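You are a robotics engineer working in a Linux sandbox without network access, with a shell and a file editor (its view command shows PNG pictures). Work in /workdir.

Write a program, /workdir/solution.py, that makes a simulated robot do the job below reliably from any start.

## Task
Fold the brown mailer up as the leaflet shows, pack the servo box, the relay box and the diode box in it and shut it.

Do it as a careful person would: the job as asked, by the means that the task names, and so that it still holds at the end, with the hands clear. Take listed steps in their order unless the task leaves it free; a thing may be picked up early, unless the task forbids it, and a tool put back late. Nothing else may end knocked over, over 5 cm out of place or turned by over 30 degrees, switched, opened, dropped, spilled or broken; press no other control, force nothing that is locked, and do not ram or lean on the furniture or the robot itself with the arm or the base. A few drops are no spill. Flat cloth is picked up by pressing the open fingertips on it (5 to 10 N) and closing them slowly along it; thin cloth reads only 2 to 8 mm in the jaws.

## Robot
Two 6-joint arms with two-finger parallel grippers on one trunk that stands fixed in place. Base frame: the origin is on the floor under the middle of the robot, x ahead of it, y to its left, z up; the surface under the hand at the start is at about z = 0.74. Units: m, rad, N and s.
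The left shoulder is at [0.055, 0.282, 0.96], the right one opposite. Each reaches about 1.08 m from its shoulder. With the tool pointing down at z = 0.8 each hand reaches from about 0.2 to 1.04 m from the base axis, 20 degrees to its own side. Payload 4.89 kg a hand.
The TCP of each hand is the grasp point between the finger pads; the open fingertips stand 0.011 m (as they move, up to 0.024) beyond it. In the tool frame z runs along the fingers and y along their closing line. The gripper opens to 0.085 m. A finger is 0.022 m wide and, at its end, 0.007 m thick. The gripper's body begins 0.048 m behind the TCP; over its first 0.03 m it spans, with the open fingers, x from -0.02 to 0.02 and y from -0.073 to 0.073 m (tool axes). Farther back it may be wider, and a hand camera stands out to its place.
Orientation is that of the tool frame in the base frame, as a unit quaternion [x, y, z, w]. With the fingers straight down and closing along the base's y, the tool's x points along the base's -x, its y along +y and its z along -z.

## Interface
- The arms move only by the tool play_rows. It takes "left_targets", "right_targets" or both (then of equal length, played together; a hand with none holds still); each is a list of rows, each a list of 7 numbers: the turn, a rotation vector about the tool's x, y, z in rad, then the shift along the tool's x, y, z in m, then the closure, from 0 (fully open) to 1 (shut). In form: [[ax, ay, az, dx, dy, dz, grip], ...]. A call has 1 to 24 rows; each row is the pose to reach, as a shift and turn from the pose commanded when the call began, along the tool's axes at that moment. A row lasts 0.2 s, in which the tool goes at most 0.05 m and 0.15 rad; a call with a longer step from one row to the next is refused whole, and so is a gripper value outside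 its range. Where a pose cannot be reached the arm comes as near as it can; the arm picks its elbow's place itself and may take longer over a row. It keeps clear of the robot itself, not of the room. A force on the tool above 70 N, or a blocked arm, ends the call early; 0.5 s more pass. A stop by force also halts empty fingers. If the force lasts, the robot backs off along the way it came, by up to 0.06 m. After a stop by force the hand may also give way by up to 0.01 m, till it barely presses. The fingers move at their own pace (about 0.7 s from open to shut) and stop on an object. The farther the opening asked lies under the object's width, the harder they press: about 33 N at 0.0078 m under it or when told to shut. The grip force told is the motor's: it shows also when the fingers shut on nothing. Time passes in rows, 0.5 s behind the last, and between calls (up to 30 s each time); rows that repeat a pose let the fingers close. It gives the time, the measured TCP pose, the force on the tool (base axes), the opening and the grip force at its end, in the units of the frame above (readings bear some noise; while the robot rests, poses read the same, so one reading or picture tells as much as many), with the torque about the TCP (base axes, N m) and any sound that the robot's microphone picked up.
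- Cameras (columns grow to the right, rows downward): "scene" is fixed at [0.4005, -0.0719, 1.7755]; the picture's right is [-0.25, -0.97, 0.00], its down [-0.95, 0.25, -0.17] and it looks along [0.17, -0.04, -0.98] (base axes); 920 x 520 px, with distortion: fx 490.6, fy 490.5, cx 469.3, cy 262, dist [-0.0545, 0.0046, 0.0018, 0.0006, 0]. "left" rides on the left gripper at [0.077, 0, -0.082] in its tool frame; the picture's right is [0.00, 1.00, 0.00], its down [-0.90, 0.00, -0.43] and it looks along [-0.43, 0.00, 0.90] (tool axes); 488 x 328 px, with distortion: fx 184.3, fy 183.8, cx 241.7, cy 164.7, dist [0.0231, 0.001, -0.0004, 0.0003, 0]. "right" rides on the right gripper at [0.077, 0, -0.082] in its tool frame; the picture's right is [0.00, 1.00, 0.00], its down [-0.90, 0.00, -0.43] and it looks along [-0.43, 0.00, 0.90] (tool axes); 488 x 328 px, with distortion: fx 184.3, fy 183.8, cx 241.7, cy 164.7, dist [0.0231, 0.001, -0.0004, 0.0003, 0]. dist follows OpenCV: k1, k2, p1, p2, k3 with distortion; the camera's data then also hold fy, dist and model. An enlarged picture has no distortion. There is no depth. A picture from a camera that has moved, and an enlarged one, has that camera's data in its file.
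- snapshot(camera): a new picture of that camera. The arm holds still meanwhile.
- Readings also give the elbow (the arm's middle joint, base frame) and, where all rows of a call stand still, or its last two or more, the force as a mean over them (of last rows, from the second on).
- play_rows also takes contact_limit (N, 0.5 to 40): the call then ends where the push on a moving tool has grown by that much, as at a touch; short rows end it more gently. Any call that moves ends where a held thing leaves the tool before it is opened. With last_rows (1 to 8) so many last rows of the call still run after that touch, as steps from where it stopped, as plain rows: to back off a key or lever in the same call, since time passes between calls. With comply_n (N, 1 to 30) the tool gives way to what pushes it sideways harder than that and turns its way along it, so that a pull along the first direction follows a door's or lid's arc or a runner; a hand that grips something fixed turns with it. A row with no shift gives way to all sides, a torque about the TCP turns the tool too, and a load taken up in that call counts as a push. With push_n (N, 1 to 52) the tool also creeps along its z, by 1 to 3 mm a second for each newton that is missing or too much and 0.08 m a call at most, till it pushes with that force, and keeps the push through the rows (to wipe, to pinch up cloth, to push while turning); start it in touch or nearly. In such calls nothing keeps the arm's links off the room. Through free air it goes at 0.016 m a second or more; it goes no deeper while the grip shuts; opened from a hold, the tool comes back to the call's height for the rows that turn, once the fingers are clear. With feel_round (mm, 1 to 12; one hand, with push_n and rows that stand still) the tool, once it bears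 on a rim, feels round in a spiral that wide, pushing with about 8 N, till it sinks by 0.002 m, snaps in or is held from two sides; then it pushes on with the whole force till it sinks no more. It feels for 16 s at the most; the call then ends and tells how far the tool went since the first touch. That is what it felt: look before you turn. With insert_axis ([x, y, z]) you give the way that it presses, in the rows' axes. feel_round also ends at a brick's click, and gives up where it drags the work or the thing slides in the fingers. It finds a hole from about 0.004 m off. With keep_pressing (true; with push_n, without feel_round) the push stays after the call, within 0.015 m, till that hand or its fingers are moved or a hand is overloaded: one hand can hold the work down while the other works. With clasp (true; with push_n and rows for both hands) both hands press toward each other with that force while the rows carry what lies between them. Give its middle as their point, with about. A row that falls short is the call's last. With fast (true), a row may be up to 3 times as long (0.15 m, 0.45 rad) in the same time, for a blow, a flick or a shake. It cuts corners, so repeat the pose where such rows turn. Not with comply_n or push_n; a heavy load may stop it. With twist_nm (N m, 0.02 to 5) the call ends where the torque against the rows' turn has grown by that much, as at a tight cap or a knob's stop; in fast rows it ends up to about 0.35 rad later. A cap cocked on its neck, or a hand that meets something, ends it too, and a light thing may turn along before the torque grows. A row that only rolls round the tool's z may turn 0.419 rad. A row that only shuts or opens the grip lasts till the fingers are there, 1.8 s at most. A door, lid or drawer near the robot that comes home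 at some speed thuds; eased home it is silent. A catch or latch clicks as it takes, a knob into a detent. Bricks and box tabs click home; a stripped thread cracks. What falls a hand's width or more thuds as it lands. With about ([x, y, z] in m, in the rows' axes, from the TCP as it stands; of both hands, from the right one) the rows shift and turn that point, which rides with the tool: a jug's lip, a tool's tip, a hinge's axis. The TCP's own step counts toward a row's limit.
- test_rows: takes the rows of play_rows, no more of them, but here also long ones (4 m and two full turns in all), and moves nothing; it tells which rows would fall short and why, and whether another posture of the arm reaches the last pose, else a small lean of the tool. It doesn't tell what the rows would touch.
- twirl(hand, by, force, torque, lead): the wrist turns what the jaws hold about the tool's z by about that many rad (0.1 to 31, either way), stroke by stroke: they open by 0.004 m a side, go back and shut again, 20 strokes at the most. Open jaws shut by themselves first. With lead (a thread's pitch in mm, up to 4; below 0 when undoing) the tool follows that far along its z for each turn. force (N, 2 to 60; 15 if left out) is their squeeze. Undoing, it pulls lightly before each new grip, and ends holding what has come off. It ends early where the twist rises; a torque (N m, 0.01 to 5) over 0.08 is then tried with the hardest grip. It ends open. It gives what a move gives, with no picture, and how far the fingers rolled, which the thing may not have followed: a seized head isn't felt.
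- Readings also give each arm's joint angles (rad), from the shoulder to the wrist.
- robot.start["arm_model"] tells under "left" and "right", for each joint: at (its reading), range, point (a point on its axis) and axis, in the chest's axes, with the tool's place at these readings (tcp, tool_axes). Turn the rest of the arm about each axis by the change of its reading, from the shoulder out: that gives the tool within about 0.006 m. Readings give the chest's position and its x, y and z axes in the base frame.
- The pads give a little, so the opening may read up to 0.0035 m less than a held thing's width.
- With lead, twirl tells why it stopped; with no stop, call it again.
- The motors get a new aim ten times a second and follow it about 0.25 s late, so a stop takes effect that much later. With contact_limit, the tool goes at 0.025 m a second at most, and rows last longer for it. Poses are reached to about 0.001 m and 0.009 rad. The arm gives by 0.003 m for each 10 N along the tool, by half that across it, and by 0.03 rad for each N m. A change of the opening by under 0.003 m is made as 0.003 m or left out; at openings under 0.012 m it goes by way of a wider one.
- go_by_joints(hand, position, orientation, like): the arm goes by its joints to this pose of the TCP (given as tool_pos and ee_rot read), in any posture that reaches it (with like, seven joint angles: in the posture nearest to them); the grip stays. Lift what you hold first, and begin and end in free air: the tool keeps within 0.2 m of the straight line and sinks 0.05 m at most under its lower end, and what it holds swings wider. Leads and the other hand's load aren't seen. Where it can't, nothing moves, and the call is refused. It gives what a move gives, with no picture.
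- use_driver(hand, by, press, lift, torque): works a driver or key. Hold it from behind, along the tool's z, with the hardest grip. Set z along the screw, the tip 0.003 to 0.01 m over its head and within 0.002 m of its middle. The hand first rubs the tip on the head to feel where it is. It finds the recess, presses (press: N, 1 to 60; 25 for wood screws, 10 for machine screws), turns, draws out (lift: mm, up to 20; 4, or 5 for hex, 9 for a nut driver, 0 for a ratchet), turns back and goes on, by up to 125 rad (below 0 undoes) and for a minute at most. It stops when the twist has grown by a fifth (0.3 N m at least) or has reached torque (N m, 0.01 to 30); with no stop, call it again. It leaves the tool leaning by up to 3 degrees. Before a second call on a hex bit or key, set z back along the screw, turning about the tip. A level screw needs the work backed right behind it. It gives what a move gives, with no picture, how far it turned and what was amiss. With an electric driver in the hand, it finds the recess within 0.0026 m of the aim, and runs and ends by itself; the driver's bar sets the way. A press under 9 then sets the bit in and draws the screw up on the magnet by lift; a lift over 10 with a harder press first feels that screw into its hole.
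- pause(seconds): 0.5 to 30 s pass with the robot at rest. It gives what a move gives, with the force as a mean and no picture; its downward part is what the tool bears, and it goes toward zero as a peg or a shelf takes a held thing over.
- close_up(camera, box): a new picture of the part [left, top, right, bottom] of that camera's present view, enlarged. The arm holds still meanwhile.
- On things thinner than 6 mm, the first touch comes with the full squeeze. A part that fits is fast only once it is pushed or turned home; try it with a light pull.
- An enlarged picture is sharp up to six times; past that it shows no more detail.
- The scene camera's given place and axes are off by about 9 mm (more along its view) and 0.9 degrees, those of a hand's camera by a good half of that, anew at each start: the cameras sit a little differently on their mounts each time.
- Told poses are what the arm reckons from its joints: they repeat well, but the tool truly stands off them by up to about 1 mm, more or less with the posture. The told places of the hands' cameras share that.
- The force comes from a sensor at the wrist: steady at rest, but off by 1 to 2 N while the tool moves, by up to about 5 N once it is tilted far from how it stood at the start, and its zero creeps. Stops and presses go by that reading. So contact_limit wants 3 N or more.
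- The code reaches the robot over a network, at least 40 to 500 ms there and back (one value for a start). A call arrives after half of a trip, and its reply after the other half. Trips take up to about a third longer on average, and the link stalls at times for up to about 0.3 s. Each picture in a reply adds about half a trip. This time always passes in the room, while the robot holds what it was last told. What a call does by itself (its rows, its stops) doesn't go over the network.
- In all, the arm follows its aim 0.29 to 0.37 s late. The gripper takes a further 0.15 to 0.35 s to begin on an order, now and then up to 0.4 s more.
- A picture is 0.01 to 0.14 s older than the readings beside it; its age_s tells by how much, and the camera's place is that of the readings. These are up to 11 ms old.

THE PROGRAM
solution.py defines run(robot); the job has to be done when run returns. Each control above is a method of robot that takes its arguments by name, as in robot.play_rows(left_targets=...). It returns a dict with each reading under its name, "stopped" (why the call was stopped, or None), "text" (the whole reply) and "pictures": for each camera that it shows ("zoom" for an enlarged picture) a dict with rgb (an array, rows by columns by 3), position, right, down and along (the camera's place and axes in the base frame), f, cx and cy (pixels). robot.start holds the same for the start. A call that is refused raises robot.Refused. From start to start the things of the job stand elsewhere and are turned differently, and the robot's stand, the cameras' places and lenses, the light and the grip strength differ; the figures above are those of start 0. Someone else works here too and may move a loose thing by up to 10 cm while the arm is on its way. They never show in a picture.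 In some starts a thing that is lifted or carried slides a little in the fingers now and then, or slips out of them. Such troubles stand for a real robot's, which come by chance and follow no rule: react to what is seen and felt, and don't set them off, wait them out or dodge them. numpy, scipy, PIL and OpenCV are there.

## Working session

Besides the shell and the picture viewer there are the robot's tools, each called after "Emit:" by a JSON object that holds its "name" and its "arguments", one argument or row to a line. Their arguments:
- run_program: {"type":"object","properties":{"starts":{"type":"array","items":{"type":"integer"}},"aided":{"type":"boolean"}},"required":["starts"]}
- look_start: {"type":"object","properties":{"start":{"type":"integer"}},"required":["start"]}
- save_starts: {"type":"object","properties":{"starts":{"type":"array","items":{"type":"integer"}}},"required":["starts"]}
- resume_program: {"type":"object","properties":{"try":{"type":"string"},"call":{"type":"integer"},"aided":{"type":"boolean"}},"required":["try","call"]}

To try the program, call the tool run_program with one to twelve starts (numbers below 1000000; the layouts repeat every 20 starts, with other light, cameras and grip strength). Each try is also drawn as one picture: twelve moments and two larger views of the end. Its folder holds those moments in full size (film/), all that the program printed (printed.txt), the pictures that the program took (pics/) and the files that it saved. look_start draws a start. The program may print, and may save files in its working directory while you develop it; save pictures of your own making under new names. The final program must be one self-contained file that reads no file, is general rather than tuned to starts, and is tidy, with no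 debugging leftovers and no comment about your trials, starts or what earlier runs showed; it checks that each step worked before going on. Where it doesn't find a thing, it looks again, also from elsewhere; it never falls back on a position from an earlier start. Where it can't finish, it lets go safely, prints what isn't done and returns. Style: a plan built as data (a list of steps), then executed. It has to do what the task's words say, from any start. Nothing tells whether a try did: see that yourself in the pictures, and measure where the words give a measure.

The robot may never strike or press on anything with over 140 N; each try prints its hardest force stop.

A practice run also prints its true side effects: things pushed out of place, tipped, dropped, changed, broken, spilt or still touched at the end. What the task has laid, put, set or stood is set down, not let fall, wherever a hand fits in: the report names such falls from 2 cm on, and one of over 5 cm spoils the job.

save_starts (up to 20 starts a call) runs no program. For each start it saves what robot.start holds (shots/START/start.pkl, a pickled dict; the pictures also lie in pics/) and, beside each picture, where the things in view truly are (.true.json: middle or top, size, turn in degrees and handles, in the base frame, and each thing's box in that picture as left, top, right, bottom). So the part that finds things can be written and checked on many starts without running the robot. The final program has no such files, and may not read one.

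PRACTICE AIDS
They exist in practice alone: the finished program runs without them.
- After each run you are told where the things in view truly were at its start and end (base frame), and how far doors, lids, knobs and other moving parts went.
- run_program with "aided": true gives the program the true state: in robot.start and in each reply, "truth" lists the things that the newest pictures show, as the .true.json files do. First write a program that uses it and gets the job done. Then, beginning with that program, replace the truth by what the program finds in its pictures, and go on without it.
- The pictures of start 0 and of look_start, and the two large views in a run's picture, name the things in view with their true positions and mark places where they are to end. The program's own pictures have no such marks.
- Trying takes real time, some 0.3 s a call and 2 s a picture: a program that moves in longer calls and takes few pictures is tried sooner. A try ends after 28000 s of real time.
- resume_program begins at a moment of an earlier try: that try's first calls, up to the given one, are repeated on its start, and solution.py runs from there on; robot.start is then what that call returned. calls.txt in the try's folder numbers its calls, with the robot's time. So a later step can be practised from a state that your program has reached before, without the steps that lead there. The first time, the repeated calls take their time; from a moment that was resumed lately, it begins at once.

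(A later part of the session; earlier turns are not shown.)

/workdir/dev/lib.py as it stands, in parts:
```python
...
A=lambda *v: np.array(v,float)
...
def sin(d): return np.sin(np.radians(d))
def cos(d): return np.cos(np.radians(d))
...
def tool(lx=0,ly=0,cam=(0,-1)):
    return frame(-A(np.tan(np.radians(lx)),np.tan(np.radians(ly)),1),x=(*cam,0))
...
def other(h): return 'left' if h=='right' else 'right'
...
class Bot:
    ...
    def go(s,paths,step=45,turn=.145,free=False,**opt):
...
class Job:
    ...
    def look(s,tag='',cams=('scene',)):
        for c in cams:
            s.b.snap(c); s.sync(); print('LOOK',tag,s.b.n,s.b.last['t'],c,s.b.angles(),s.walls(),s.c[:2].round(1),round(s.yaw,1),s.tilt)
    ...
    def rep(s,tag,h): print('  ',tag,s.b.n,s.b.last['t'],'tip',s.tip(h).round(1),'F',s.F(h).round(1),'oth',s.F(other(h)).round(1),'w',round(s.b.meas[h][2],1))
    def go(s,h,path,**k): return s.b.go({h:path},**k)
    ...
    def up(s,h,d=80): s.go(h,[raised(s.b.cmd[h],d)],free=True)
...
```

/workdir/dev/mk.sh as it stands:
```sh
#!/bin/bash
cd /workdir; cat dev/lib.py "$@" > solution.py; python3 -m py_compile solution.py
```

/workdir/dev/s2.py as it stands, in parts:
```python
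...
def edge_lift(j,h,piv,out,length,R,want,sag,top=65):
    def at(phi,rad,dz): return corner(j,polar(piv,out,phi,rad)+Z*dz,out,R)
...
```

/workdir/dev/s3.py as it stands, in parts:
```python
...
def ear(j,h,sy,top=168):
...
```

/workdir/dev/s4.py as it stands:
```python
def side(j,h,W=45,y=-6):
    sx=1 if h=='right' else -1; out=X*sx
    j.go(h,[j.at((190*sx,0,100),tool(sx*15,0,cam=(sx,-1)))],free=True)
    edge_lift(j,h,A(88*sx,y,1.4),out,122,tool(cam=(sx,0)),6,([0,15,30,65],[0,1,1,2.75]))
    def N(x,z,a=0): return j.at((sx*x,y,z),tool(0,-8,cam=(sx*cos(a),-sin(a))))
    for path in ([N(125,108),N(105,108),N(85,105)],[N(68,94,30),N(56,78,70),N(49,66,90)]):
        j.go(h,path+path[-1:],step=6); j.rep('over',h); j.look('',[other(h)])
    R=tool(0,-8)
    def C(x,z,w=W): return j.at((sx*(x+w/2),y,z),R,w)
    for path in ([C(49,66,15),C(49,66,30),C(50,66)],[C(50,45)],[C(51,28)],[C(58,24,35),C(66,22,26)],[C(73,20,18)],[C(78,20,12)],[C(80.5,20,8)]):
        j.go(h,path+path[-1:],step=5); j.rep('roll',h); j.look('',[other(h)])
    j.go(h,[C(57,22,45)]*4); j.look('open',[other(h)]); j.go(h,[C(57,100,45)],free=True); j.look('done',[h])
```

View /workdir/v/a.png

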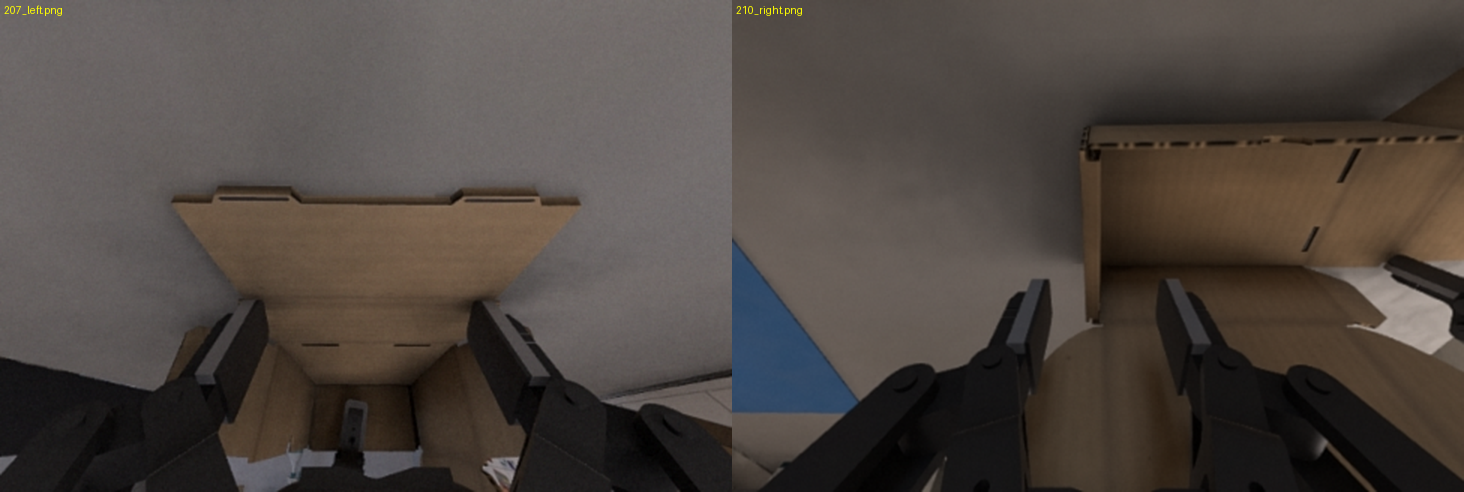

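```bash
cd /workdir; cat > dev/e6.py <<'EOF'
def run(robot):
    j=Job(robot); b=j.b; h='right'; j.look('',['left']); R=tool(0,-8)
    j.go(h,[j.at((84,-4,90),R),j.at((84,-4,90),R),j.at((84,-4,66),R)],free=True)
    for z in (63,61,59,57,54):
        r=j.go(h,[j.at((84,-4,z),R)]*2,step=2); j.rep(z,h); j.look('',['left'])
    print(r['text'][-700:]); print(list(r))
    j.go(h,[j.at((84,-4,110),R)],free=True); j.look('done',[h])
EOF
dev/mk.sh dev/s1.py dev/s2.py dev/s3.py dev/s4.py dev/e6.py
```

```text
(no output)
```

Emit:
{"name": "resume_program", "arguments": {
  "try": "026_start16",
  "call": 172,
  "aided": true
}}

```text
start 16: the program ran to its end; ended at 279 s after 14 calls; force stops 0; side effects: mailer left inner is still touched; picture: runs/027_start16/film.png
truly, at the start (base frame, m): brown mailer middle [0.403, -0.027, 0.741], turned -130.0 degrees; servo box middle [0.584, 0.199, 0.75], turned -93.0 degrees; brown mailer inside top [0.406, -0.029, 0.743], turned -130.0 degrees; relay box middle [0.402, -0.273, 0.75], turned 152.0 degrees; diode box middle [0.574, -0.308, 0.75], turned 114.0 degrees; brown mailer left inner wall middle [0.519, 0.114, 0.741], turned to 0.0 degrees (shut 90.0, open 0.0); brown mailer left wall top middle [0.498, 0.089, 0.741], turned to 0.0 degrees (shut 90.0, open 0.0); brown mailer left outer wall middle [0.478, 0.064, 0.741], turned to -0.0 degrees (shut 90.0, open 0.0); brown mailer left back ear middle [0.535, 0.005, 0.741], turned to 0.0 degrees (shut 90.0, open 0.0); brown mailer left front ear middle [0.409, 0.109, 0.741], turned to -0.0 degrees (shut 90.0, open 0.0); brown mailer right lid wing middle [0.468, -0.207, 0.741], turned to 0.0 degrees (shut 90.0, open 0.0); brown mailer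 left lid wing middle [0.593, -0.056, 0.741], turned to 0.0 degrees (shut 90.0, open 0.0); brown mailer tuck flap middle [0.59, -0.181, 0.741], turned to -0.0 degrees (shut 90.0, open 0.0); brown mailer back wall middle [0.467, -0.079, 0.741], turned to -0.0 degrees (shut 90.0, open 0.0); brown mailer lid middle [0.53, -0.131, 0.741], turned to -0.0 degrees (shut 90.0, open 0.0); mailer leaflet middle [0.839, -0.036, 0.873], turned -69.0 degrees
truly, at the end (base frame, m): brown mailer middle [0.451, 0.002, 0.742], turned -85.0 degrees; servo box middle [0.428, -0.579, 0.75], turned -90.0 degrees; brown mailer inside top [0.455, 0.002, 0.743], turned -85.0 degrees; diode box middle [0.43, -0.48, 0.75], turned 90.0 degrees; brown mailer left wall top middle [0.439, 0.151, 0.741], turned to -1.2 degrees (shut 90.0, open 0.0); brown mailer left inner wall middle [0.436, 0.183, 0.741], turned to 1.4 degrees (shut 90.0, open 0.0); brown mailer left outer wall middle [0.441, 0.119, 0.742], turned to -0.0 degrees (shut 90.0, open 0.0); brown mailer right lid wing middle [0.515, -0.092, 0.853], turned to 0.5 degrees (shut 90.0, open 0.0); brown mailer right wall top middle [0.458, -0.083, 0.8], turned to 84.2 degrees (shut 90.0, open 0.0); brown mailer left back ear middle [0.506, 0.113, 0.769], turned to -21.8 degrees (shut 90.0, open 0.0); brown mailer left front ear middle [0.372, 0.098, 0.769], turned to -41.2 degrees (shut 90.0, open 0.0); brown mailer right inner wall middle [0.457, -0.079, 0.772], turned to 95.0 degrees (shut 90.0, open 0.0); brown mailer right outer wall middle [0.458, -0.087, 0.771], turned to 89.5 degrees (shut 90.0, open 0.0); brown mailer right front ear middle [0.426, -0.086, 0.77], turned to 89.5 degrees (shut 90.0, open 0.0); brown mailer lid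 middle [0.507, 0.006, 0.852], turned to 1.1 degrees (shut 90.0, open 0.0); brown mailer right back ear middle [0.489, -0.081, 0.77], turned to 89.4 degrees (shut 90.0, open 0.0)
truly, parts that move: brown mailer left inner wall turns from 90 (shut) to 0 (open) degrees: 0 at the start, 0 to 1.5 on the way, 1.4 at the end; brown mailer left wall top turns from 90 (shut) to 0 (open) degrees: 0 at the start, -1.3 to 0 on the way, -1.2 at the end; brown mailer left outer wall turns from 90 (shut) to 0 (open) degrees: -0 at the start, -0.5 to 0.1 on the way, -0 at the end; brown mailer left back ear turns from 90 (shut) to 0 (open) degrees: 0 at the start, -21.9 to 0 on the way, -21.8 at the end; brown mailer left front ear turns from 90 (shut) to 0 (open) degrees: -0 at the start, -41.3 to -0 on the way, -41.2 at the end; brown mailer right lid wing turns from 90 (shut) to 0 (open) degrees: 0 at the start, 0 to 0.5 on the way, 0.5 at the end; brown mailer left lid wing turns from 90 (shut) to 0 (open) degrees: 0 at the start, 0 to 0.6 on the way, 0.5 at the end; brown mailer tuck flap turns from 90 (shut) to 0 (open) degrees: -0 at the start, -0 to 1.7 on the way, 1.4 at the end
LOOK  1 268.1 left LBE=-22 LFE=-41 RBE=90 RFE=90 RIW=102 ROW=90 RWT=78 bw~87 fw~86 [450.9   1.9] -85.3 0
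   63 3 271.6 tip [83.9 -4.2 63.2] F [-0.   0.7  1.1] oth [ 0.1 -0.1 23.6] w 0.0
LOOK  4 271.6 left FW=87 LBE=-22 LFE=-41 RBE=89 RFE=89 RIW=99 ROW=90 RWT=80 bw~87 fw~86 [450.9   1.8] -85.3 0
   note 5 ['heard: click, click']
   61 5 273.0 tip [83.7 -3.9 62.8] F [0.3 0.5 4.5] oth [ 0.3 -0.  23.6] w 0.0
LOOK  6 273.0 left FW=88 LBE=-22 LFE=-41 RBE=90 RFE=90 RIW=99 ROW=90 RWT=80 bw~87 fw~88 [450.9   1.8] -85.3 0
   59 7 274.3 tip [83.8 -3.8 62.5] F [ 1.2 -0.6  9.4] oth [-0.3  0.  23.6] w 0.0
LOOK  8 274.3 left FW=88 LBE=-22 LFE=-41 RBE=90 RFE=90 RIW=99 ROW=90 RWT=80 bw~89 fw~88 [450.9   1.8] -85.3 0
   57 9 275.5 tip [83.5 -3.8 62.4] F [ 0.6 -1.3 14.4] oth [-0.1 -0.1 26.2] w 0.0
LOOK  10 275.5 left FW=88 LBE=-22 LFE=-41 RBE=90 RFE=90 RIW=99 ROW=90 RWT=80 bw~89 fw~88 [450.9   1.8] -85.3 0
   54 11 277.0 tip [83.4 -3.7 61.9] F [ 0.  -0.8 19.3] oth [ 0.4 -0.  25.9] w 0.0
LOOK  12 277.0 left FW=88 LBE=-22 LFE=-41 RBE=90 RFE=90 RIW=95 ROW=90 RWT=84 bw~89 fw~88 [450.9   1.8] -85.3 0
ue: [0.3, 0.34, 0.07]
left_gripper_width: 0.0856
left_finger_force: 0.2
left_joint angles: [0.033, 0.457, 0.0, 2.463, 2.986, 1.047, -1.436]
left_elbow: [0.247, 0.4071, 1.3409]
right_tool_pos: [0.4509, -0.0819, 0.8257]
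right_ee_rot: [-0.043, 0.997, 0.003, 0.066]
right_ft_force: [-0.8, -0.1, 19.3]
right_ft_torque: [0.04, 0.23, 0.03]
right_gripper_width: 0.0
right_finger_force: 12.4
right_joint angles: [0.475, 0.321, 0.0, 2.162, 2.606, 1.621, 0.386]
right_elbow: [0.1761, -0.352, 1.363]
right joints allow a turn about the tool's z of: [2.618, -3.316]
chest position: [-0.0007, 0.0001, 0.96]
chest axes: [[1.0, 0.0, 0.0007], [0.0, 1.0, 0.0], [-0.0007, 0.0, 1.0]]
stops so far: 2, the hardest at 70 N
['stopped', 'text', 't', 'left_tool_pos', 'left_ee_rot', 'left_ft_force', 'left_still pressing with', 'left_ft_torque', 'left_gripper_width', 'left_finger_force', 'left_joint angles', 'left_elbow', 'right_tool_pos', 'right_ee_rot', 'right_ft_force', 'right_ft_torque', 'right_gripper_width', 'right_finger_force', 'right_joint angles', 'right_elbow', "right joints allow a turn about the tool's z of", 'chest position', 'chest axes', 'stops so far', 'truth', 'pictures']
LOOK done 14 278.4 right LBE=-22 LFE=-41 RBE=89 RFE=90 RIW=95 ROW=90 RWT=84 bw~89 fw~88 [450.9   1.9] -85.3 0
```

```bash
cd /workdir; cat > dev/e6.py <<'EOF'
def run(robot):
    j=Job(robot); b=j.b; h='right'; sx=1; y=-6; j.look('',['left'])
    def C(x,z,w,l):
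        R=tool(-l*sx,-8); return j.at((sx*(x+w/2*cos(l)),y,z+w/2*sin(l)),R,w)
    for path in ([C(58,24,38,4),C(66,22,31,8)],[C(73,21,24,8)],[C(77,21,19,8)],[C(80,21,15,8)],[C(80.5,21,10,8)],[C(80.5,17,10,8)],[C(80.5,13,10,8)]):
        for k in range(2):
            if not j.go(h,path+path[-1:],step=5)['stopped']: break
        j.rep('roll',h); j.look('',[other(h)])
    j.go(h,[C(70,20,30,8)]*4); j.look('open',[other(h)])
EOF
dev/mk.sh dev/s1.py dev/s2.py dev/s3.py dev/s4.py dev/e6.py
```

```text
(no output)
```

Emit:
{"name": "resume_program", "arguments": {
  "try": "026_start16",
  "call": 160,
  "aided": true
}}

```text
start 16: the program ran to its end; ended at 272 s after 18 calls; force stops 0; side effects: mailer left inner is still touched; picture: runs/028_start16/film.png
truly, at the start (base frame, m): brown mailer middle [0.403, -0.027, 0.741], turned -130.0 degrees; servo box middle [0.584, 0.199, 0.75], turned -93.0 degrees; brown mailer inside top [0.406, -0.029, 0.743], turned -130.0 degrees; relay box middle [0.402, -0.273, 0.75], turned 152.0 degrees; diode box middle [0.574, -0.308, 0.75], turned 114.0 degrees; brown mailer left inner wall middle [0.519, 0.114, 0.741], turned to 0.0 degrees (shut 90.0, open 0.0); brown mailer left wall top middle [0.498, 0.089, 0.741], turned to 0.0 degrees (shut 90.0, open 0.0); brown mailer left outer wall middle [0.478, 0.064, 0.741], turned to -0.0 degrees (shut 90.0, open 0.0); brown mailer left back ear middle [0.535, 0.005, 0.741], turned to 0.0 degrees (shut 90.0, open 0.0); brown mailer left front ear middle [0.409, 0.109, 0.741], turned to -0.0 degrees (shut 90.0, open 0.0); brown mailer right lid wing middle [0.468, -0.207, 0.741], turned to 0.0 degrees (shut 90.0, open 0.0); brown mailer left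 lid wing middle [0.593, -0.056, 0.741], turned to 0.0 degrees (shut 90.0, open 0.0); brown mailer tuck flap middle [0.59, -0.181, 0.741], turned to -0.0 degrees (shut 90.0, open 0.0); brown mailer back wall middle [0.467, -0.079, 0.741], turned to -0.0 degrees (shut 90.0, open 0.0); brown mailer lid middle [0.53, -0.131, 0.741], turned to -0.0 degrees (shut 90.0, open 0.0); mailer leaflet middle [0.839, -0.036, 0.873], turned -69.0 degrees
truly, at the end (base frame, m): brown mailer middle [0.45, 0.001, 0.742], turned -85.0 degrees; servo box middle [0.428, -0.579, 0.75], turned -90.0 degrees; brown mailer inside top [0.454, 0.001, 0.743], turned -85.0 degrees; brown mailer left wall top middle [0.438, 0.151, 0.741], turned to -1.1 degrees (shut 90.0, open 0.0); brown mailer right inner wall middle [0.457, -0.08, 0.772], turned to 99.4 degrees (shut 90.0, open 0.0); brown mailer right wall top middle [0.457, -0.084, 0.8], turned to 79.8 degrees (shut 90.0, open 0.0); brown mailer right outer wall middle [0.457, -0.087, 0.771], turned to 89.6 degrees (shut 90.0, open 0.0); brown mailer right front ear middle [0.426, -0.086, 0.77], turned to 89.5 degrees (shut 90.0, open 0.0); brown mailer left inner wall middle [0.436, 0.182, 0.741], turned to 1.3 degrees (shut 90.0, open 0.0); brown mailer left outer wall middle [0.441, 0.118, 0.742], turned to -0.0 degrees (shut 90.0, open 0.0); brown mailer right back ear middle [0.489, -0.081, 0.77], turned to 89.5 degrees (shut 90.0, open 0.0); brown mailer left back ear middle [0.506, 0.113, 0.769], turned to -21.8 degrees (shut 90.0, open 0.0); brown mailer left front ear middle [0.372, 0.098, 0.768], turned to -41.2 degrees (shut 90.0, open 0.0); brown mailer front wall middle [0.395, -0.003, 0.77], turned to 87.7 degrees (shut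 90.0, open 0.0); brown mailer right lid wing middle [0.516, -0.092, 0.853], turned to 0.5 degrees (shut 90.0, open 0.0); brown mailer back wall middle [0.505, 0.006, 0.771], turned to 87.5 degrees (shut 90.0, open 0.0)
truly, parts that move: brown mailer left inner wall turns from 90 (shut) to 0 (open) degrees: 0 at the start, 0 to 1.3 on the way, 1.3 at the end; brown mailer left wall top turns from 90 (shut) to 0 (open) degrees: 0 at the start, -1.2 to 0 on the way, -1.1 at the end; brown mailer left outer wall turns from 90 (shut) to 0 (open) degrees: -0 at the start, -0.4 to 0.5 on the way, -0 at the end; brown mailer left back ear turns from 90 (shut) to 0 (open) degrees: 0 at the start, -21.9 to 0 on the way, -21.8 at the end; brown mailer left front ear turns from 90 (shut) to 0 (open) degrees: -0 at the start, -41.3 to -0 on the way, -41.2 at the end; brown mailer right lid wing turns from 90 (shut) to 0 (open) degrees: 0 at the start, 0 to 0.5 on the way, 0.5 at the end; brown mailer left lid wing turns from 90 (shut) to 0 (open) degrees: 0 at the start, 0 to 0.6 on the way, 0.5 at the end; brown mailer tuck flap turns from 90 (shut) to 0 (open) degrees: -0 at the start, -0 to 1.7 on the way, 1.7 at the end
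LOOK  1 257.9 left BW=86 FW=87 LBE=-22 LFE=-41 RBE=89 RFE=89 RIW=38 ROW=89 RWT=98 bw~85 fw~87 [450.   1.] -85.6 0
   roll 2 259.4 tip [81.1 -6.5 24. ] F [-2.  -0.5  0.1] oth [ 1.9 -0.5 23.4] w 31.6
LOOK  3 259.4 left BW=86 FW=87 LBE=-22 LFE=-41 RBE=89 RFE=89 RIW=60 ROW=89 RWT=98 bw~85 fw~87 [450.   1.] -85.6 0
   roll 4 260.8 tip [82.4 -6.2 23.1] F [-6.4  0.8  0.9] oth [ 2.5 -0.3 24. ] w 26.0
LOOK  5 260.8 left BW=86 FW=87 LBE=-22 LFE=-41 RBE=89 RFE=89 RIW=74 ROW=89 RWT=90 bw~85 fw~87 [450.1   1. ] -85.5 0
   roll 6 262.8 tip [85.6 -6.3 23.5] F [-1.9  0.6  3.7] oth [ 2.6 -0.9 26.3] w 18.4
LOOK  7 262.8 left BW=86 FW=87 LBE=-22 LFE=-41 RBE=89 RFE=89 RIW=101 ROW=90 RWT=72 bw~85 fw~87 [450.1   1. ] -85.5 0
   note 8 ['stopped in row 2 (right hand): the held thing left the tool; the commanded pose is now the measured one']
   STOP 8 stopped in row 2 (right hand): the held thing left the tool; the commanded pose is now the measured one
   roll 9 266.6 tip [87.6 -6.1 21.7] F [-0.7  0.1 -0.4] oth [ 3.1 -0.5 26.3] w 15.6
LOOK  10 266.6 left BW=86 FW=87 LBE=-22 LFE=-41 RBE=90 RFE=90 RIW=103 ROW=90 RWT=76 bw~85 fw~87 [450.1   1. ] -85.5 0
   roll 11 267.9 tip [86.4 -6.1 23. ] F [4.4 0.1 2.6] oth [ 2.6 -0.4 26.1] w 13.6
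LOOK  12 267.9 left BW=86 FW=87 LBE=-22 LFE=-41 RBE=90 RFE=90 RIW=102 ROW=90 RWT=78 bw~86 fw~87 [450.2   1. ] -85.5 0
   note 13 ['heard: click, click']
   roll 13 269.1 tip [87.  -6.2 20.9] F [ 5.7 -0.8  7.6] oth [ 2.5 -0.3 26. ] w 14.4
LOOK  14 269.1 left BW=86 FW=87 LBE=-22 LFE=-41 RBE=90 RFE=90 RIW=101 ROW=90 RWT=80 bw~86 fw~87 [450.2   1. ] -85.5 0
   roll 15 270.4 tip [86.9 -5.8 18.7] F [ 6.1 -1.4 12.1] oth [ 2.6 -0.2 25.5] w 14.4
LOOK  16 270.4 left BW=86 FW=87 LBE=-22 LFE=-41 RBE=90 RFE=90 RIW=101 ROW=90 RWT=80 bw~86 fw~87 [450.2   1. ] -85.5 0
LOOK open 18 272.0 left BW=88 FW=88 LBE=-22 LFE=-41 RBE=90 RFE=90 RIW=99 ROW=90 RWT=80 bw~87 fw~89 [450.2   1. ] -85.5 0
```

```bash
cd /workdir; cat > dev/s4.py <<'EOF'
def side(j,h,W=45,y=-6):
    sx=1 if h=='right' else -1; out=X*sx
    j.go(h,[j.at((190*sx,0,100),tool(sx*15,0,cam=(sx,-1)))],free=True)
    edge_lift(j,h,A(88*sx,y,1.4),out,122,tool(cam=(sx,0)),6,([0,15,30,65],[0,1,1,2.75]))
    def N(x,z,a=0): return j.at((sx*x,y,z),tool(0,-8,cam=(sx*cos(a),-sin(a))))
    j.go(h,[N(125,108),N(105,108),N(85,105),N(68,94,30),N(56,78,70),N(49,66,90)],step=8); j.rep('over',h); j.look('',[h])
    def C(x,z,w=W,l=0): return j.at((sx*(x+w/2*cos(l)),y,z+w/2*sin(l)),tool(-l*sx,-8),w)
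    for path in ([C(49,66,15),C(49,66,30),C(50,66),C(50,45),C(51,28)],[C(58,24,38,4),C(66,22,31,8),C(73,21,24,8),C(77,21,19,8)],[C(79.5,21,15,8)],[C(79.5,21,10,8)],[C(79.5,14,10,8)]):
        for k in range(2):
            if not j.go(h,path+path[-1:],step=5)['stopped']: break
        j.rep('roll',h); j.look('',[h])
    j.go(h,[C(71,20,31,8)]*4); j.look('open',[h]); j.go(h,[C(71,100,31,0)],free=True); j.look('done',[h])
def hold_wall(j,h,force=30):
    sx=1 if h=='right' else -1; R=tool(25*sx,0,cam=(sx,0)); w=44
    P=A(93*sx,-18,61.2-1.7)
    j.go(h,[j.at(P+A(15*sx,0,45),R,w),j.at(P+Z*4,R,w)],free=True)
    j.go(h,[j.b.cmd[h]]*4,push_n=force,keep_pressing=True,insert_axis=list(map(float,j.b.cmd[h][1].T@-Z))); j.rep('hold',h)
EOF
cat > dev/e6.py <<'EOF'
def run(robot):
    j=Job(robot); b=j.b; j.up('right',75); j.go('right',[j.at((130,-30,120),tool(20,-5,cam=(1,-1)))]); hold_wall(j,'right'); j.look('',['left'])
    j.up('left',70); j.go('left',[j.at((-200,-20,100),tool(-20,0,cam=(-1,-1)))],free=True)
    ear(j,'left',1); ear(j,'left',-1); side(j,'left'); j.go('left',[j.at((-130,-30,120),tool(-20,-5,cam=(-1,-1)))]); hold_wall(j,'left'); j.look('',['left','scene'])
EOF
dev/mk.sh dev/s1.py dev/s2.py dev/s3.py dev/s4.py dev/e6.py
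```

```text
(no output)
```

Emit:
{"name": "resume_program", "arguments": {
  "try": "028_start16",
  "call": 178,
  "aided": true
}}

```text
start 16: the program ran to its end; ended at 344 s after 47 calls; force stops 0; side effects: mailer left front ear is still touched; mailer left back ear is still touched; mailer right side is still touched; mailer right roll is still touched; mailer left dust is still touched; picture: runs/029_start16/film.png
truly, at the start (base frame, m): brown mailer middle [0.403, -0.027, 0.741], turned -130.0 degrees; servo box middle [0.584, 0.199, 0.75], turned -93.0 degrees; brown mailer inside top [0.406, -0.029, 0.743], turned -130.0 degrees; relay box middle [0.402, -0.273, 0.75], turned 152.0 degrees; diode box middle [0.574, -0.308, 0.75], turned 114.0 degrees; brown mailer left inner wall middle [0.519, 0.114, 0.741], turned to 0.0 degrees (shut 90.0, open 0.0); brown mailer left wall top middle [0.498, 0.089, 0.741], turned to 0.0 degrees (shut 90.0, open 0.0); brown mailer left outer wall middle [0.478, 0.064, 0.741], turned to -0.0 degrees (shut 90.0, open 0.0); brown mailer left back ear middle [0.535, 0.005, 0.741], turned to 0.0 degrees (shut 90.0, open 0.0); brown mailer left front ear middle [0.409, 0.109, 0.741], turned to -0.0 degrees (shut 90.0, open 0.0); brown mailer right lid wing middle [0.468, -0.207, 0.741], turned to 0.0 degrees (shut 90.0, open 0.0); brown mailer left lid wing middle [0.593, -0.056, 0.741], turned to 0.0 degrees (shut 90.0, open 0.0); brown mailer tuck flap middle [0.59, -0.181, 0.741], turned to -0.0 degrees (shut 90.0, open 0.0); brown mailer back wall middle [0.467, -0.079, 0.741], turned to -0.0 degrees (shut 90.0, open 0.0); brown mailer lid middle [0.53, -0.131, 0.741], turned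 to -0.0 degrees (shut 90.0, open 0.0); mailer leaflet middle [0.839, -0.036, 0.873], turned -69.0 degrees
truly, at the end (base frame, m): brown mailer middle [0.452, 0.002, 0.741], turned -85.0 degrees; servo box middle [0.428, -0.579, 0.75], turned -90.0 degrees; brown mailer inside top [0.456, 0.002, 0.743], turned -85.0 degrees; relay box middle [0.429, -0.38, 0.75], turned 90.0 degrees; diode box middle [0.43, -0.48, 0.75], turned 90.0 degrees; brown mailer right wall top middle [0.459, -0.083, 0.8], turned to 80.0 degrees (shut 90.0, open 0.0); brown mailer left front ear middle [0.414, 0.075, 0.769], turned to 109.9 degrees (shut 90.0, open 0.0); brown mailer right outer wall middle [0.459, -0.086, 0.771], turned to 90.4 degrees (shut 90.0, open 0.0); brown mailer right front ear middle [0.429, -0.086, 0.769], turned to 90.0 degrees (shut 90.0, open 0.0); brown mailer right inner wall middle [0.458, -0.079, 0.772], turned to 99.2 degrees (shut 90.0, open 0.0); brown mailer left back ear middle [0.475, 0.091, 0.769], turned to 85.5 degrees (shut 90.0, open 0.0); brown mailer left outer wall middle [0.442, 0.118, 0.745], turned to 6.0 degrees (shut 90.0, open 0.0); brown mailer left wall top middle [0.439, 0.151, 0.748], turned to -1.6 degrees (shut 90.0, open 0.0); brown mailer right lid wing middle [0.514, -0.092, 0.853], turned to 0.5 degrees (shut 90.0, open 0.0); brown mailer left lid wing middle [0.497, 0.104, 0.853], turned to 0.5 degrees (shut 90.0, open 0.0); brown mailer left inner wall middle [0.437, 0.182, 0.75], turned to -1.2 degrees (shut 90.0, open 0.0)
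truly, parts that move: brown mailer left inner wall turns from 90 (shut) to 0 (open) degrees: 0 at the start, -1.2 to 1.3 on the way, -1.2 at the end; brown mailer left wall top turns from 90 (shut) to 0 (open) degrees: 0 at the start, -1.6 to 0 on the way, -1.6 at the end; brown mailer left outer wall turns from 90 (shut) to 0 (open) degrees: -0 at the start, -0.4 to 6 on the way, 6 at the end; brown mailer left back ear turns from 90 (shut) to 0 (open) degrees: 0 at the start, -21.8 to 164.2 on the way, 85.5 at the end; brown mailer left front ear turns from 90 (shut) to 0 (open) degrees: -0 at the start, -41.2 to 168.1 on the way, 109.9 at the end; brown mailer right lid wing turns from 90 (shut) to 0 (open) degrees: 0 at the start, 0 to 0.5 on the way, 0.5 at the end; brown mailer left lid wing turns from 90 (shut) to 0 (open) degrees: 0 at the start, 0 to 0.5 on the way, 0.5 at the end; brown mailer tuck flap turns from 90 (shut) to 0 (open) degrees: -0 at the start, -0 to 1.3 on the way, 1.3 at the end
OW=90 RWT=80 bw~88 fw~87 [450.9   1.1] -85.5 0
   90 16 302.7 tip [-91.9 -23.6  13.3] F [ 1.2 -0.1 -0.4] oth [ 1.1 -0.7 29.3] w 0.0
LOOK 90 17 302.7 right FW=89 LBE=85 LFE=88 RBE=90 RFE=90 RIW=99 ROW=90 RWT=80 bw~88 fw~89 [450.9   1.1] -85.5 0
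   168 18 305.1 tip [-48.  -33.2  13.8] F [ 1.4  1.5 -0.9] oth [ 1.5 -0.8 29.1] w 0.0
LOOK top 19 305.1 right BW=89 FW=89 LBE=85 LFE=168 RBE=90 RFE=90 RIW=99 ROW=90 RWT=80 bw~88 fw~90 [451.    1.2] -85.3 0
LOOK rest 21 307.8 right FW=89 LBE=85 LFE=86 RBE=90 RFE=90 RIW=99 ROW=90 RWT=80 bw~88 fw~89 [450.9   1.1] -85.5 0
   edge 25 315.0 tip [-219.8   -6.     0.3] F [-5.8  0.3  3.3] oth [ 1.6 -0.8 28.4] w 0.0
   lift 26 318.4 tip [-149.6   -6.5  106.6] F [0.1 0.8 0.7] oth [ 2.  -0.5 28.3] w 0.0
   over 27 323.6 tip [-49.2  -5.8  66.2] F [0.9 0.4 1.1] oth [ 2.  -0.6 28.6] w 0.0
LOOK  28 323.6 left BW=89 FW=89 LBE=85 LFE=86 LOW=6 RFE=90 RIW=99 ROW=90 RWT=80 bw~88 fw~89 [451.4   1.2] -85.1 0
   roll 29 327.6 tip [-73.4  -6.4  27.9] F [1.1 1.1 1.1] oth [ 1.8 -0.4 28.3] w 45.2
LOOK  30 327.6 left BW=89 FW=89 LBE=85 LFE=86 LOW=6 RIW=99 ROW=90 RWT=80 bw~88 fw~89 [451.4   1.2] -85.1 0
   roll 31 329.5 tip [-85.9  -5.6  22.3] F [1.4 1.  0.1] oth [ 1.6 -0.4 28.3] w 18.8
LOOK  32 329.5 left BW=89 FW=89 LBE=84 LFE=86 LOW=6 RIW=99 ROW=90 RWT=80 bw~88 fw~89 [451.4   1.2] -85.1 0
   roll 33 331.4 tip [-86.8  -5.7  22.5] F [1.7 0.9 0. ] oth [ 2.  -0.4 28.3] w 14.8
LOOK  34 331.4 left BW=89 FW=89 LBE=84 LFE=86 LOW=6 RIW=99 ROW=90 RWT=80 bw~88 fw~89 [451.4   1.2] -85.1 0
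   roll 35 332.7 tip [-84.3  -5.9  21.8] F [0.5 0.6 0.7] oth [ 1.6 -0.6 28.3] w 9.6
LOOK  36 332.7 left BW=89 FW=89 LBE=84 LFE=91 LOW=6 RIW=99 ROW=90 RWT=80 bw~88 fw~89 [451.4   1.2] -85.1 0
   roll 37 334.1 tip [-84.4  -6.2  14.7] F [1.  1.  1.1] oth [ 1.8 -0.4 28.1] w 9.6
LOOK  38 334.1 left BW=89 FW=89 LBE=84 LFE=92 LOW=6 RIW=99 ROW=90 RWT=80 bw~88 fw~89 [451.6   1.2] -85.1 0
LOOK open 40 335.8 left BW=89 FW=89 LBE=84 LFE=86 LOW=6 RIW=99 ROW=90 RWT=80 bw~88 fw~89 [451.6   1.2] -85.1 0
LOOK done 42 337.0 left FW=89 LBE=84 LFE=86 LOW=6 RFE=90 RIW=99 ROW=90 RWT=80 bw~89 fw~89 [451.7   1.1] -85.2 0
   SHORT 45 left [  0.7   0.4 -20.5] [0.215, 0.316, 0.0, 2.393, 2.845, 1.15, -1.243]
   hold 45 343.7 tip [-92.8 -17.7  43.1] F [-0.7  0.9  1. ] oth [ 1.7 -0.  29. ] w 44.4
LOOK  46 343.7 left LBE=86 LFE=110 LOW=6 RFE=90 RIW=99 ROW=90 RWT=80 bw~89 fw~91 [451.7   2. ] -85.1 0
LOOK  47 343.7 scene LBE=86 LFE=110 LOW=6 RFE=90 RIW=99 ROW=90 RWT=80 bw~89 fw~91 [451.7   2. ] -85.1 0
```

```bash
cd /workdir; ls; ls dev runs | head -100; cat dev/lib.py
```

```text
__pycache__
dev
pics
runs
shots
solution.py
start0
v
dev:
e1.py
e2.py
e3.py
e4.py
e5.py
e6.py
geo.py
lib.py
lib_old.py
mk.sh
model.py
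mont.py
off.py
s1.py
s2.py
s3.py
s4.py

runs:
002_start13
003_start8
004_start3
005_start3
006_start3
007_start3
008_start3
009_start3
010_start3
011_start3
012_start3
013_start2
014_start0
014_start16
014_start2
015_start16
016_start16
017_start16
018_start16
019_start16
020_start16
021_start16
022_start16
023_start16
024_start16
025_start16
026_start16
027_start16
028_start16
029_start16
import numpy as np, cv2, time, pickle
from scipy.spatial.transform import Rotation as Rot
np.set_printoptions(precision=4, suppress=True, linewidth=200)
A=lambda *v: np.array(v,float)
X,Y,Z=np.eye(3)
TABLE=740.
def rz(d): return Rot.from_euler('z',d,degrees=True).as_matrix()
def ry(d): return Rot.from_euler('y',d,degrees=True).as_matrix()
def rx(d): return Rot.from_euler('x',d,degrees=True).as_matrix()
def rot(ax,d): return Rot.from_rotvec(unit(ax)*np.radians(d)).as_matrix()
def sin(d): return np.sin(np.radians(d))
def cos(d): return np.cos(np.radians(d))
def wrap(a,n=360): return (a+n/2)%n-n/2
def unit(v):
    v=np.array(v,float); return v/np.linalg.norm(v)
def frame(z,y=None,x=None):
    z=unit(z)
    if y is not None:
        y=np.array(y,float); y=unit(y-z*(y@z)); x=np.cross(y,z)
    else:
        x=np.array(x,float); x=unit(x-z*(x@z)); y=np.cross(z,x)
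    return np.c_[x,y,z]
def tool(lx=0,ly=0,cam=(0,-1)):
    return frame(-A(np.tan(np.radians(lx)),np.tan(np.radians(ly)),1),x=(*cam,0))
DOWN=tool(cam=(-1,0))
HANDS=('left','right')
def other(h): return 'left' if h=='right' else 'right'
def tipz(w): return 24.3-57.2+np.sqrt(57.2**2-(w/2-6.2)**2)
def hand_points(w):
    t=tipz(w); h=w/2; pts=[]
    def box(x0,x1,y0,y1,z0,z1,st=8):
        g=np.meshgrid(*[np.linspace(a,b,max(2,int(abs(b-a)/st)+1)) for a,b in ((x0,x1),(y0,y1),(z0,z1))]); pts.append(np.stack(g,-1).reshape(-1,3))
    for s in (1,-1):
        box(-11,11,s*h,s*(h+7),t-37,t); box(-7,7,s*(h+6),s*(h+13),t-45,t-6); box(-14,14,s*h,s*(h+31),t-58,t-44)
        for f in np.linspace(0,1,6):
            y=(h+31)*(1-f)+f*(64+w*.1); z=(t-51)*(1-f)+f*(-66-w*.26); box(-16,16,s*(y-12),s*y,z-5,z+5)
    box(-20,20,-43,43,-110,-52); box(-56,-31,-17,17,-140,-82); box(62,100,-17,17,-115,-80)
    for z in range(-290,-100,12):
        a=np.linspace(0,2*np.pi,24); r=40 if z>-170 else 48; pts.append(np.c_[r*np.cos(a),r*np.sin(a),np.full(24,z)])
    return np.vstack(pts)
def clearance(pl,pr):
    from scipy.spatial import cKDTree
    P=[p+hand_points(w)@R.T for p,R,w in (pl,pr)]
    return cKDTree(P[0]).query(P[1])[0].min()
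class Bot:
    """poses: (tcp mm, R, opening mm) in the base frame"""
    def __init__(s,robot):
        s.r=robot; s.cmd={}; s.meas={}; s.n=0; s.truth={}; s.fresh=set(); s.unsure=set(); s.take(robot.start)
        for h in HANDS:
            p,R,w=s.meas[h]; s.cmd[h]=(p,R,0. if w<3 else min(w,85.))
    def take(s,rep):
        if 'left_tool_pos' in rep:
            s.last=rep
            for h in HANDS: s.meas[h]=(np.array(rep[h+'_tool_pos'],float)*1000,Rot.from_quat(rep[h+'_ee_rot']).as_matrix(),rep[h+'_gripper_width']*1000)
        tr=rep.get('truth')
        if tr and rep.get('pictures'):
            if isinstance(tr,dict): tr=tr.get('things',tr)
            s.fresh=set()
            for t in tr: n=t['name'].replace('brown mailer ',''); s.truth[n]=t; s.fresh.add(n)
        return rep
    def call(s,name,**k):
        s.n+=1; rep=s.take(getattr(s.r,name)(**k))
        extra=[l for l in rep['text'].split('\n') if l.strip() and not l.startswith(('left_','right_','t:','chest','left joints allow','right joints allow','stops so far'))]
        if extra and name not in('snapshot','close_up'): print('   note',s.n,str(extra)[:300])
        if rep.get('stopped'): print('   STOP',s.n,rep['stopped'])
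        return rep
    def rows(s,h,poses):
        p0,R0,_=s.cmd[h]
        return [[*map(float,Rot.from_matrix(R0.T@R).as_rotvec()),*map(float,R0.T@(p-p0)/1000),float(np.clip(1-w/85,0,1))] for p,R,w in poses]
    def dense(s,paths,step,turn):
        n=max(len(v) for v in paths.values()); out={h:[] for h in paths}; cur={h:s.cmd[h] for h in paths}
        for i in range(n):
            nxt={h:v[min(i,len(v)-1)] for h,v in paths.items()}
            rv={h:Rot.from_matrix(cur[h][1].T@nxt[h][1]).as_rotvec() for h in paths}
            m=int(np.ceil(max(max(1,np.linalg.norm(nxt[h][0]-cur[h][0])/step,np.linalg.norm(rv[h])/turn) for h in paths)-1e-9))
            for h in paths:
                for f in np.arange(1,m+1)/m:
                    out[h].append((cur[h][0]+(nxt[h][0]-cur[h][0])*f,cur[h][1]@Rot.from_rotvec(rv[h]*f).as_matrix(),cur[h][2]+(nxt[h][2]-cur[h][2])*f))
            cur=nxt
        return out
    def go(s,paths,step=45,turn=.145,free=False,**opt):
        d=s.dense(paths,step,turn); n=len(next(iter(d.values())))
        cl=min(clearance(*[d[h][i] if h in d else s.cmd[h] for h in HANDS]) for i in sorted({*range(0,n,3),n-1}))
        if cl<12: print('   TIGHT',s.n+1,round(cl))
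        for i in range(0,n,24):
            rep=s.call('play_rows',**{h+'_targets':s.rows(h,d[h][i:i+24]) for h in d},**opt)
            for h in d:
                s.cmd[h]=d[h][i:i+24][-1]; off=s.meas[h][0]-s.cmd[h][0]
                if rep['stopped'] or 'push_n' in opt or 'comply_n' in opt or np.linalg.norm(off)>15:
                    if np.linalg.norm(off)>15: print('   SHORT',s.n,h,off.round(1),s.last[h+'_joint angles'])
                    s.cmd[h]=(*s.meas[h][:2],s.cmd[h][2]); s.unsure.add(h)
            if rep['stopped']: break
        if free:
            for h in d:
                off=s.meas[h][0]-s.cmd[h][0]
                if h not in s.unsure and np.linalg.norm(off)>2: print('   drift',s.n,h,off.round(2))
                s.cmd[h]=(*s.meas[h][:2],s.cmd[h][2]); s.unsure.discard(h)
        return rep
    def snap(s,c='scene'): return s.call('snapshot',camera=c)['pictures'][c]
    def zoom(s,c,box): return s.call('close_up',camera=c,box=[int(b) for b in box])['pictures']['zoom']
    def F(s,h): return np.array(s.last[h+'_ft_force'])
    def angles(s):
        return ' '.join(f"{''.join(w[0] for w in n.split()).upper() if n!='lid' else 'LID'}={t['now']:.0f}" for n,t in sorted(s.truth.items()) if 'now' in t and n in s.fresh and abs(t['now'])>=2)
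def project(pic,P):
    P=np.atleast_2d(P)/1000-np.array(pic['position'])
    z=P@np.array(pic['along']); x=P@np.array(pic['right'])/z; y=P@np.array(pic['down'])/z
    if 'dist' in pic:
        k1,k2,p1,p2,k3=pic['dist']; r2=x*x+y*y; d=1+k1*r2+k2*r2**2+k3*r2**3
        x,y=x*d+2*p1*x*y+p2*(r2+2*x*x),y*d+p1*(r2+2*y*y)+2*p2*x*y
    return np.c_[x*pic['f']+pic['cx'],y*pic.get('fy',pic['f'])+pic['cy']]
def pose(tip,R,w=0.): return (np.array(tip,float)-R[:,2]*tipz(w),R,float(w))
def raised(q,d): return (q[0]+Z*d,q[1],q[2])
def jaws(q,w): return (q[0],q[1],float(w))
PIV={'front wall':(0,-54),'back wall':(0,54),'left outer wall':(-88,0),'right outer wall':(88,0)}
FLAT={'lid':(0,112),'tuck flap':(0,216.6),'left inner wall':(-153.3,0),'right inner wall':(153.3,0),'left wall top':(-146.4,0),'right wall top':(146.4,0)}
class Job:
    def __init__(s,robot):
        s.b=Bot(robot); s.floor={h:0. for h in HANDS}
        if 'brown mailer' not in s.b.truth: s.b.snap('scene')
        s.sync()
    def sync(s):
        T=s.b.truth; m=T['brown mailer']; src=[(0,0)]; dst=[m['centre'][:2]]
        for n,p in {**PIV,**FLAT}.items():
            if n in s.b.fresh and (n in PIV or T[n]['pivot'][2]<.743): src.append(p); dst.append(T[n]['pivot'][:2])
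        src=np.array(src,float); dst=np.array(dst)*1000; a=src-src.mean(0); b=dst-dst.mean(0)
        yaw=np.degrees(np.arctan2((a[:,0]*b[:,1]-a[:,1]*b[:,0]).sum(),(a*b).sum()))
        s.yaw=m['yaw']+np.clip(wrap(yaw-m['yaw']),-.5,.5) if len(src)>1 else m['yaw']; s.M=rz(s.yaw)
        s.c=A(*(dst.mean(0)-s.M[:2,:2]@src.mean(0)),TABLE); s.tilt=m['tilt']
    def look(s,tag='',cams=('scene',)):
        for c in cams:
            s.b.snap(c); s.sync(); print('LOOK',tag,s.b.n,s.b.last['t'],c,s.b.angles(),s.walls(),s.c[:2].round(1),round(s.yaw,1),s.tilt)
    def walls(s):
        out={}
        for n in s.b.fresh:
            if n.endswith(' ear'):
                p=s.M.T@(np.array(s.b.truth[n]['pivot'])*1000-s.c); k='fw' if 'front' in n else 'bw'
                out[k]=round(np.degrees(np.arctan2(p[2]-1.4,(-p[1] if k=='fw' else p[1])-54)))
        return ' '.join(f'{k}~{v}' for k,v in sorted(out.items()))
    def at(s,P,R,w=0): return pose(s.c+s.M@np.array(P,float),s.M@R,w)
    def tip(s,h):
        p,R,w=s.b.meas[h]; return s.M.T@(p+R[:,2]*tipz(min(w,85))-s.c)
    def F(s,h): return s.M.T@s.b.F(h)
    def rep(s,tag,h): print('  ',tag,s.b.n,s.b.last['t'],'tip',s.tip(h).round(1),'F',s.F(h).round(1),'oth',s.F(other(h)).round(1),'w',round(s.b.meas[h][2],1))
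    def go(s,h,path,**k): return s.b.go({h:path},**k)
    def hold(s,h,P,R,w=0,force=25,up=60):
        P=np.array(P,float); lift=11*abs(R[2,0])+(7+w/2)*abs(R[2,1])
        s.go(h,[s.at(P+Z*up,R,w),s.at(P+Z*(lift+3),R,w)])
        s.go(h,[s.b.cmd[h]]*4,push_n=force,keep_pressing=True,insert_axis=list(map(float,s.b.cmd[h][1].T@-Z))); s.rep('hold',h)
    def up(s,h,d=80): s.go(h,[raised(s.b.cmd[h],d)],free=True)
    def away(s,*hs):
        s.b.go({h:[(A(*s.b.cmd[h][0][:2],max(s.b.cmd[h][0][2],930)),*s.b.cmd[h][1:]),(A(430,330 if h=='left' else -330,1000),DOWN,s.b.cmd[h][2])] for h in hs},free=True)
def polar(piv,out,phi,rad,off=1.4,up=Z): return piv+(out*cos(phi)+up*sin(phi))*rad+(out*sin(phi)-up*cos(phi))*off
def touch(P,n,R,w=0):
    soft=lambda v: np.clip(v/.2,-1,1)
    return P+R[:,0]*11*soft(R[:,0]@n)+R[:,1]*(7+w/2)*soft(R[:,1]@n),R
def aim(az,lean,roll):
    return rot(A(-sin(az),cos(az),0),lean)@tool(cam=(cos(roll),sin(roll)))
```

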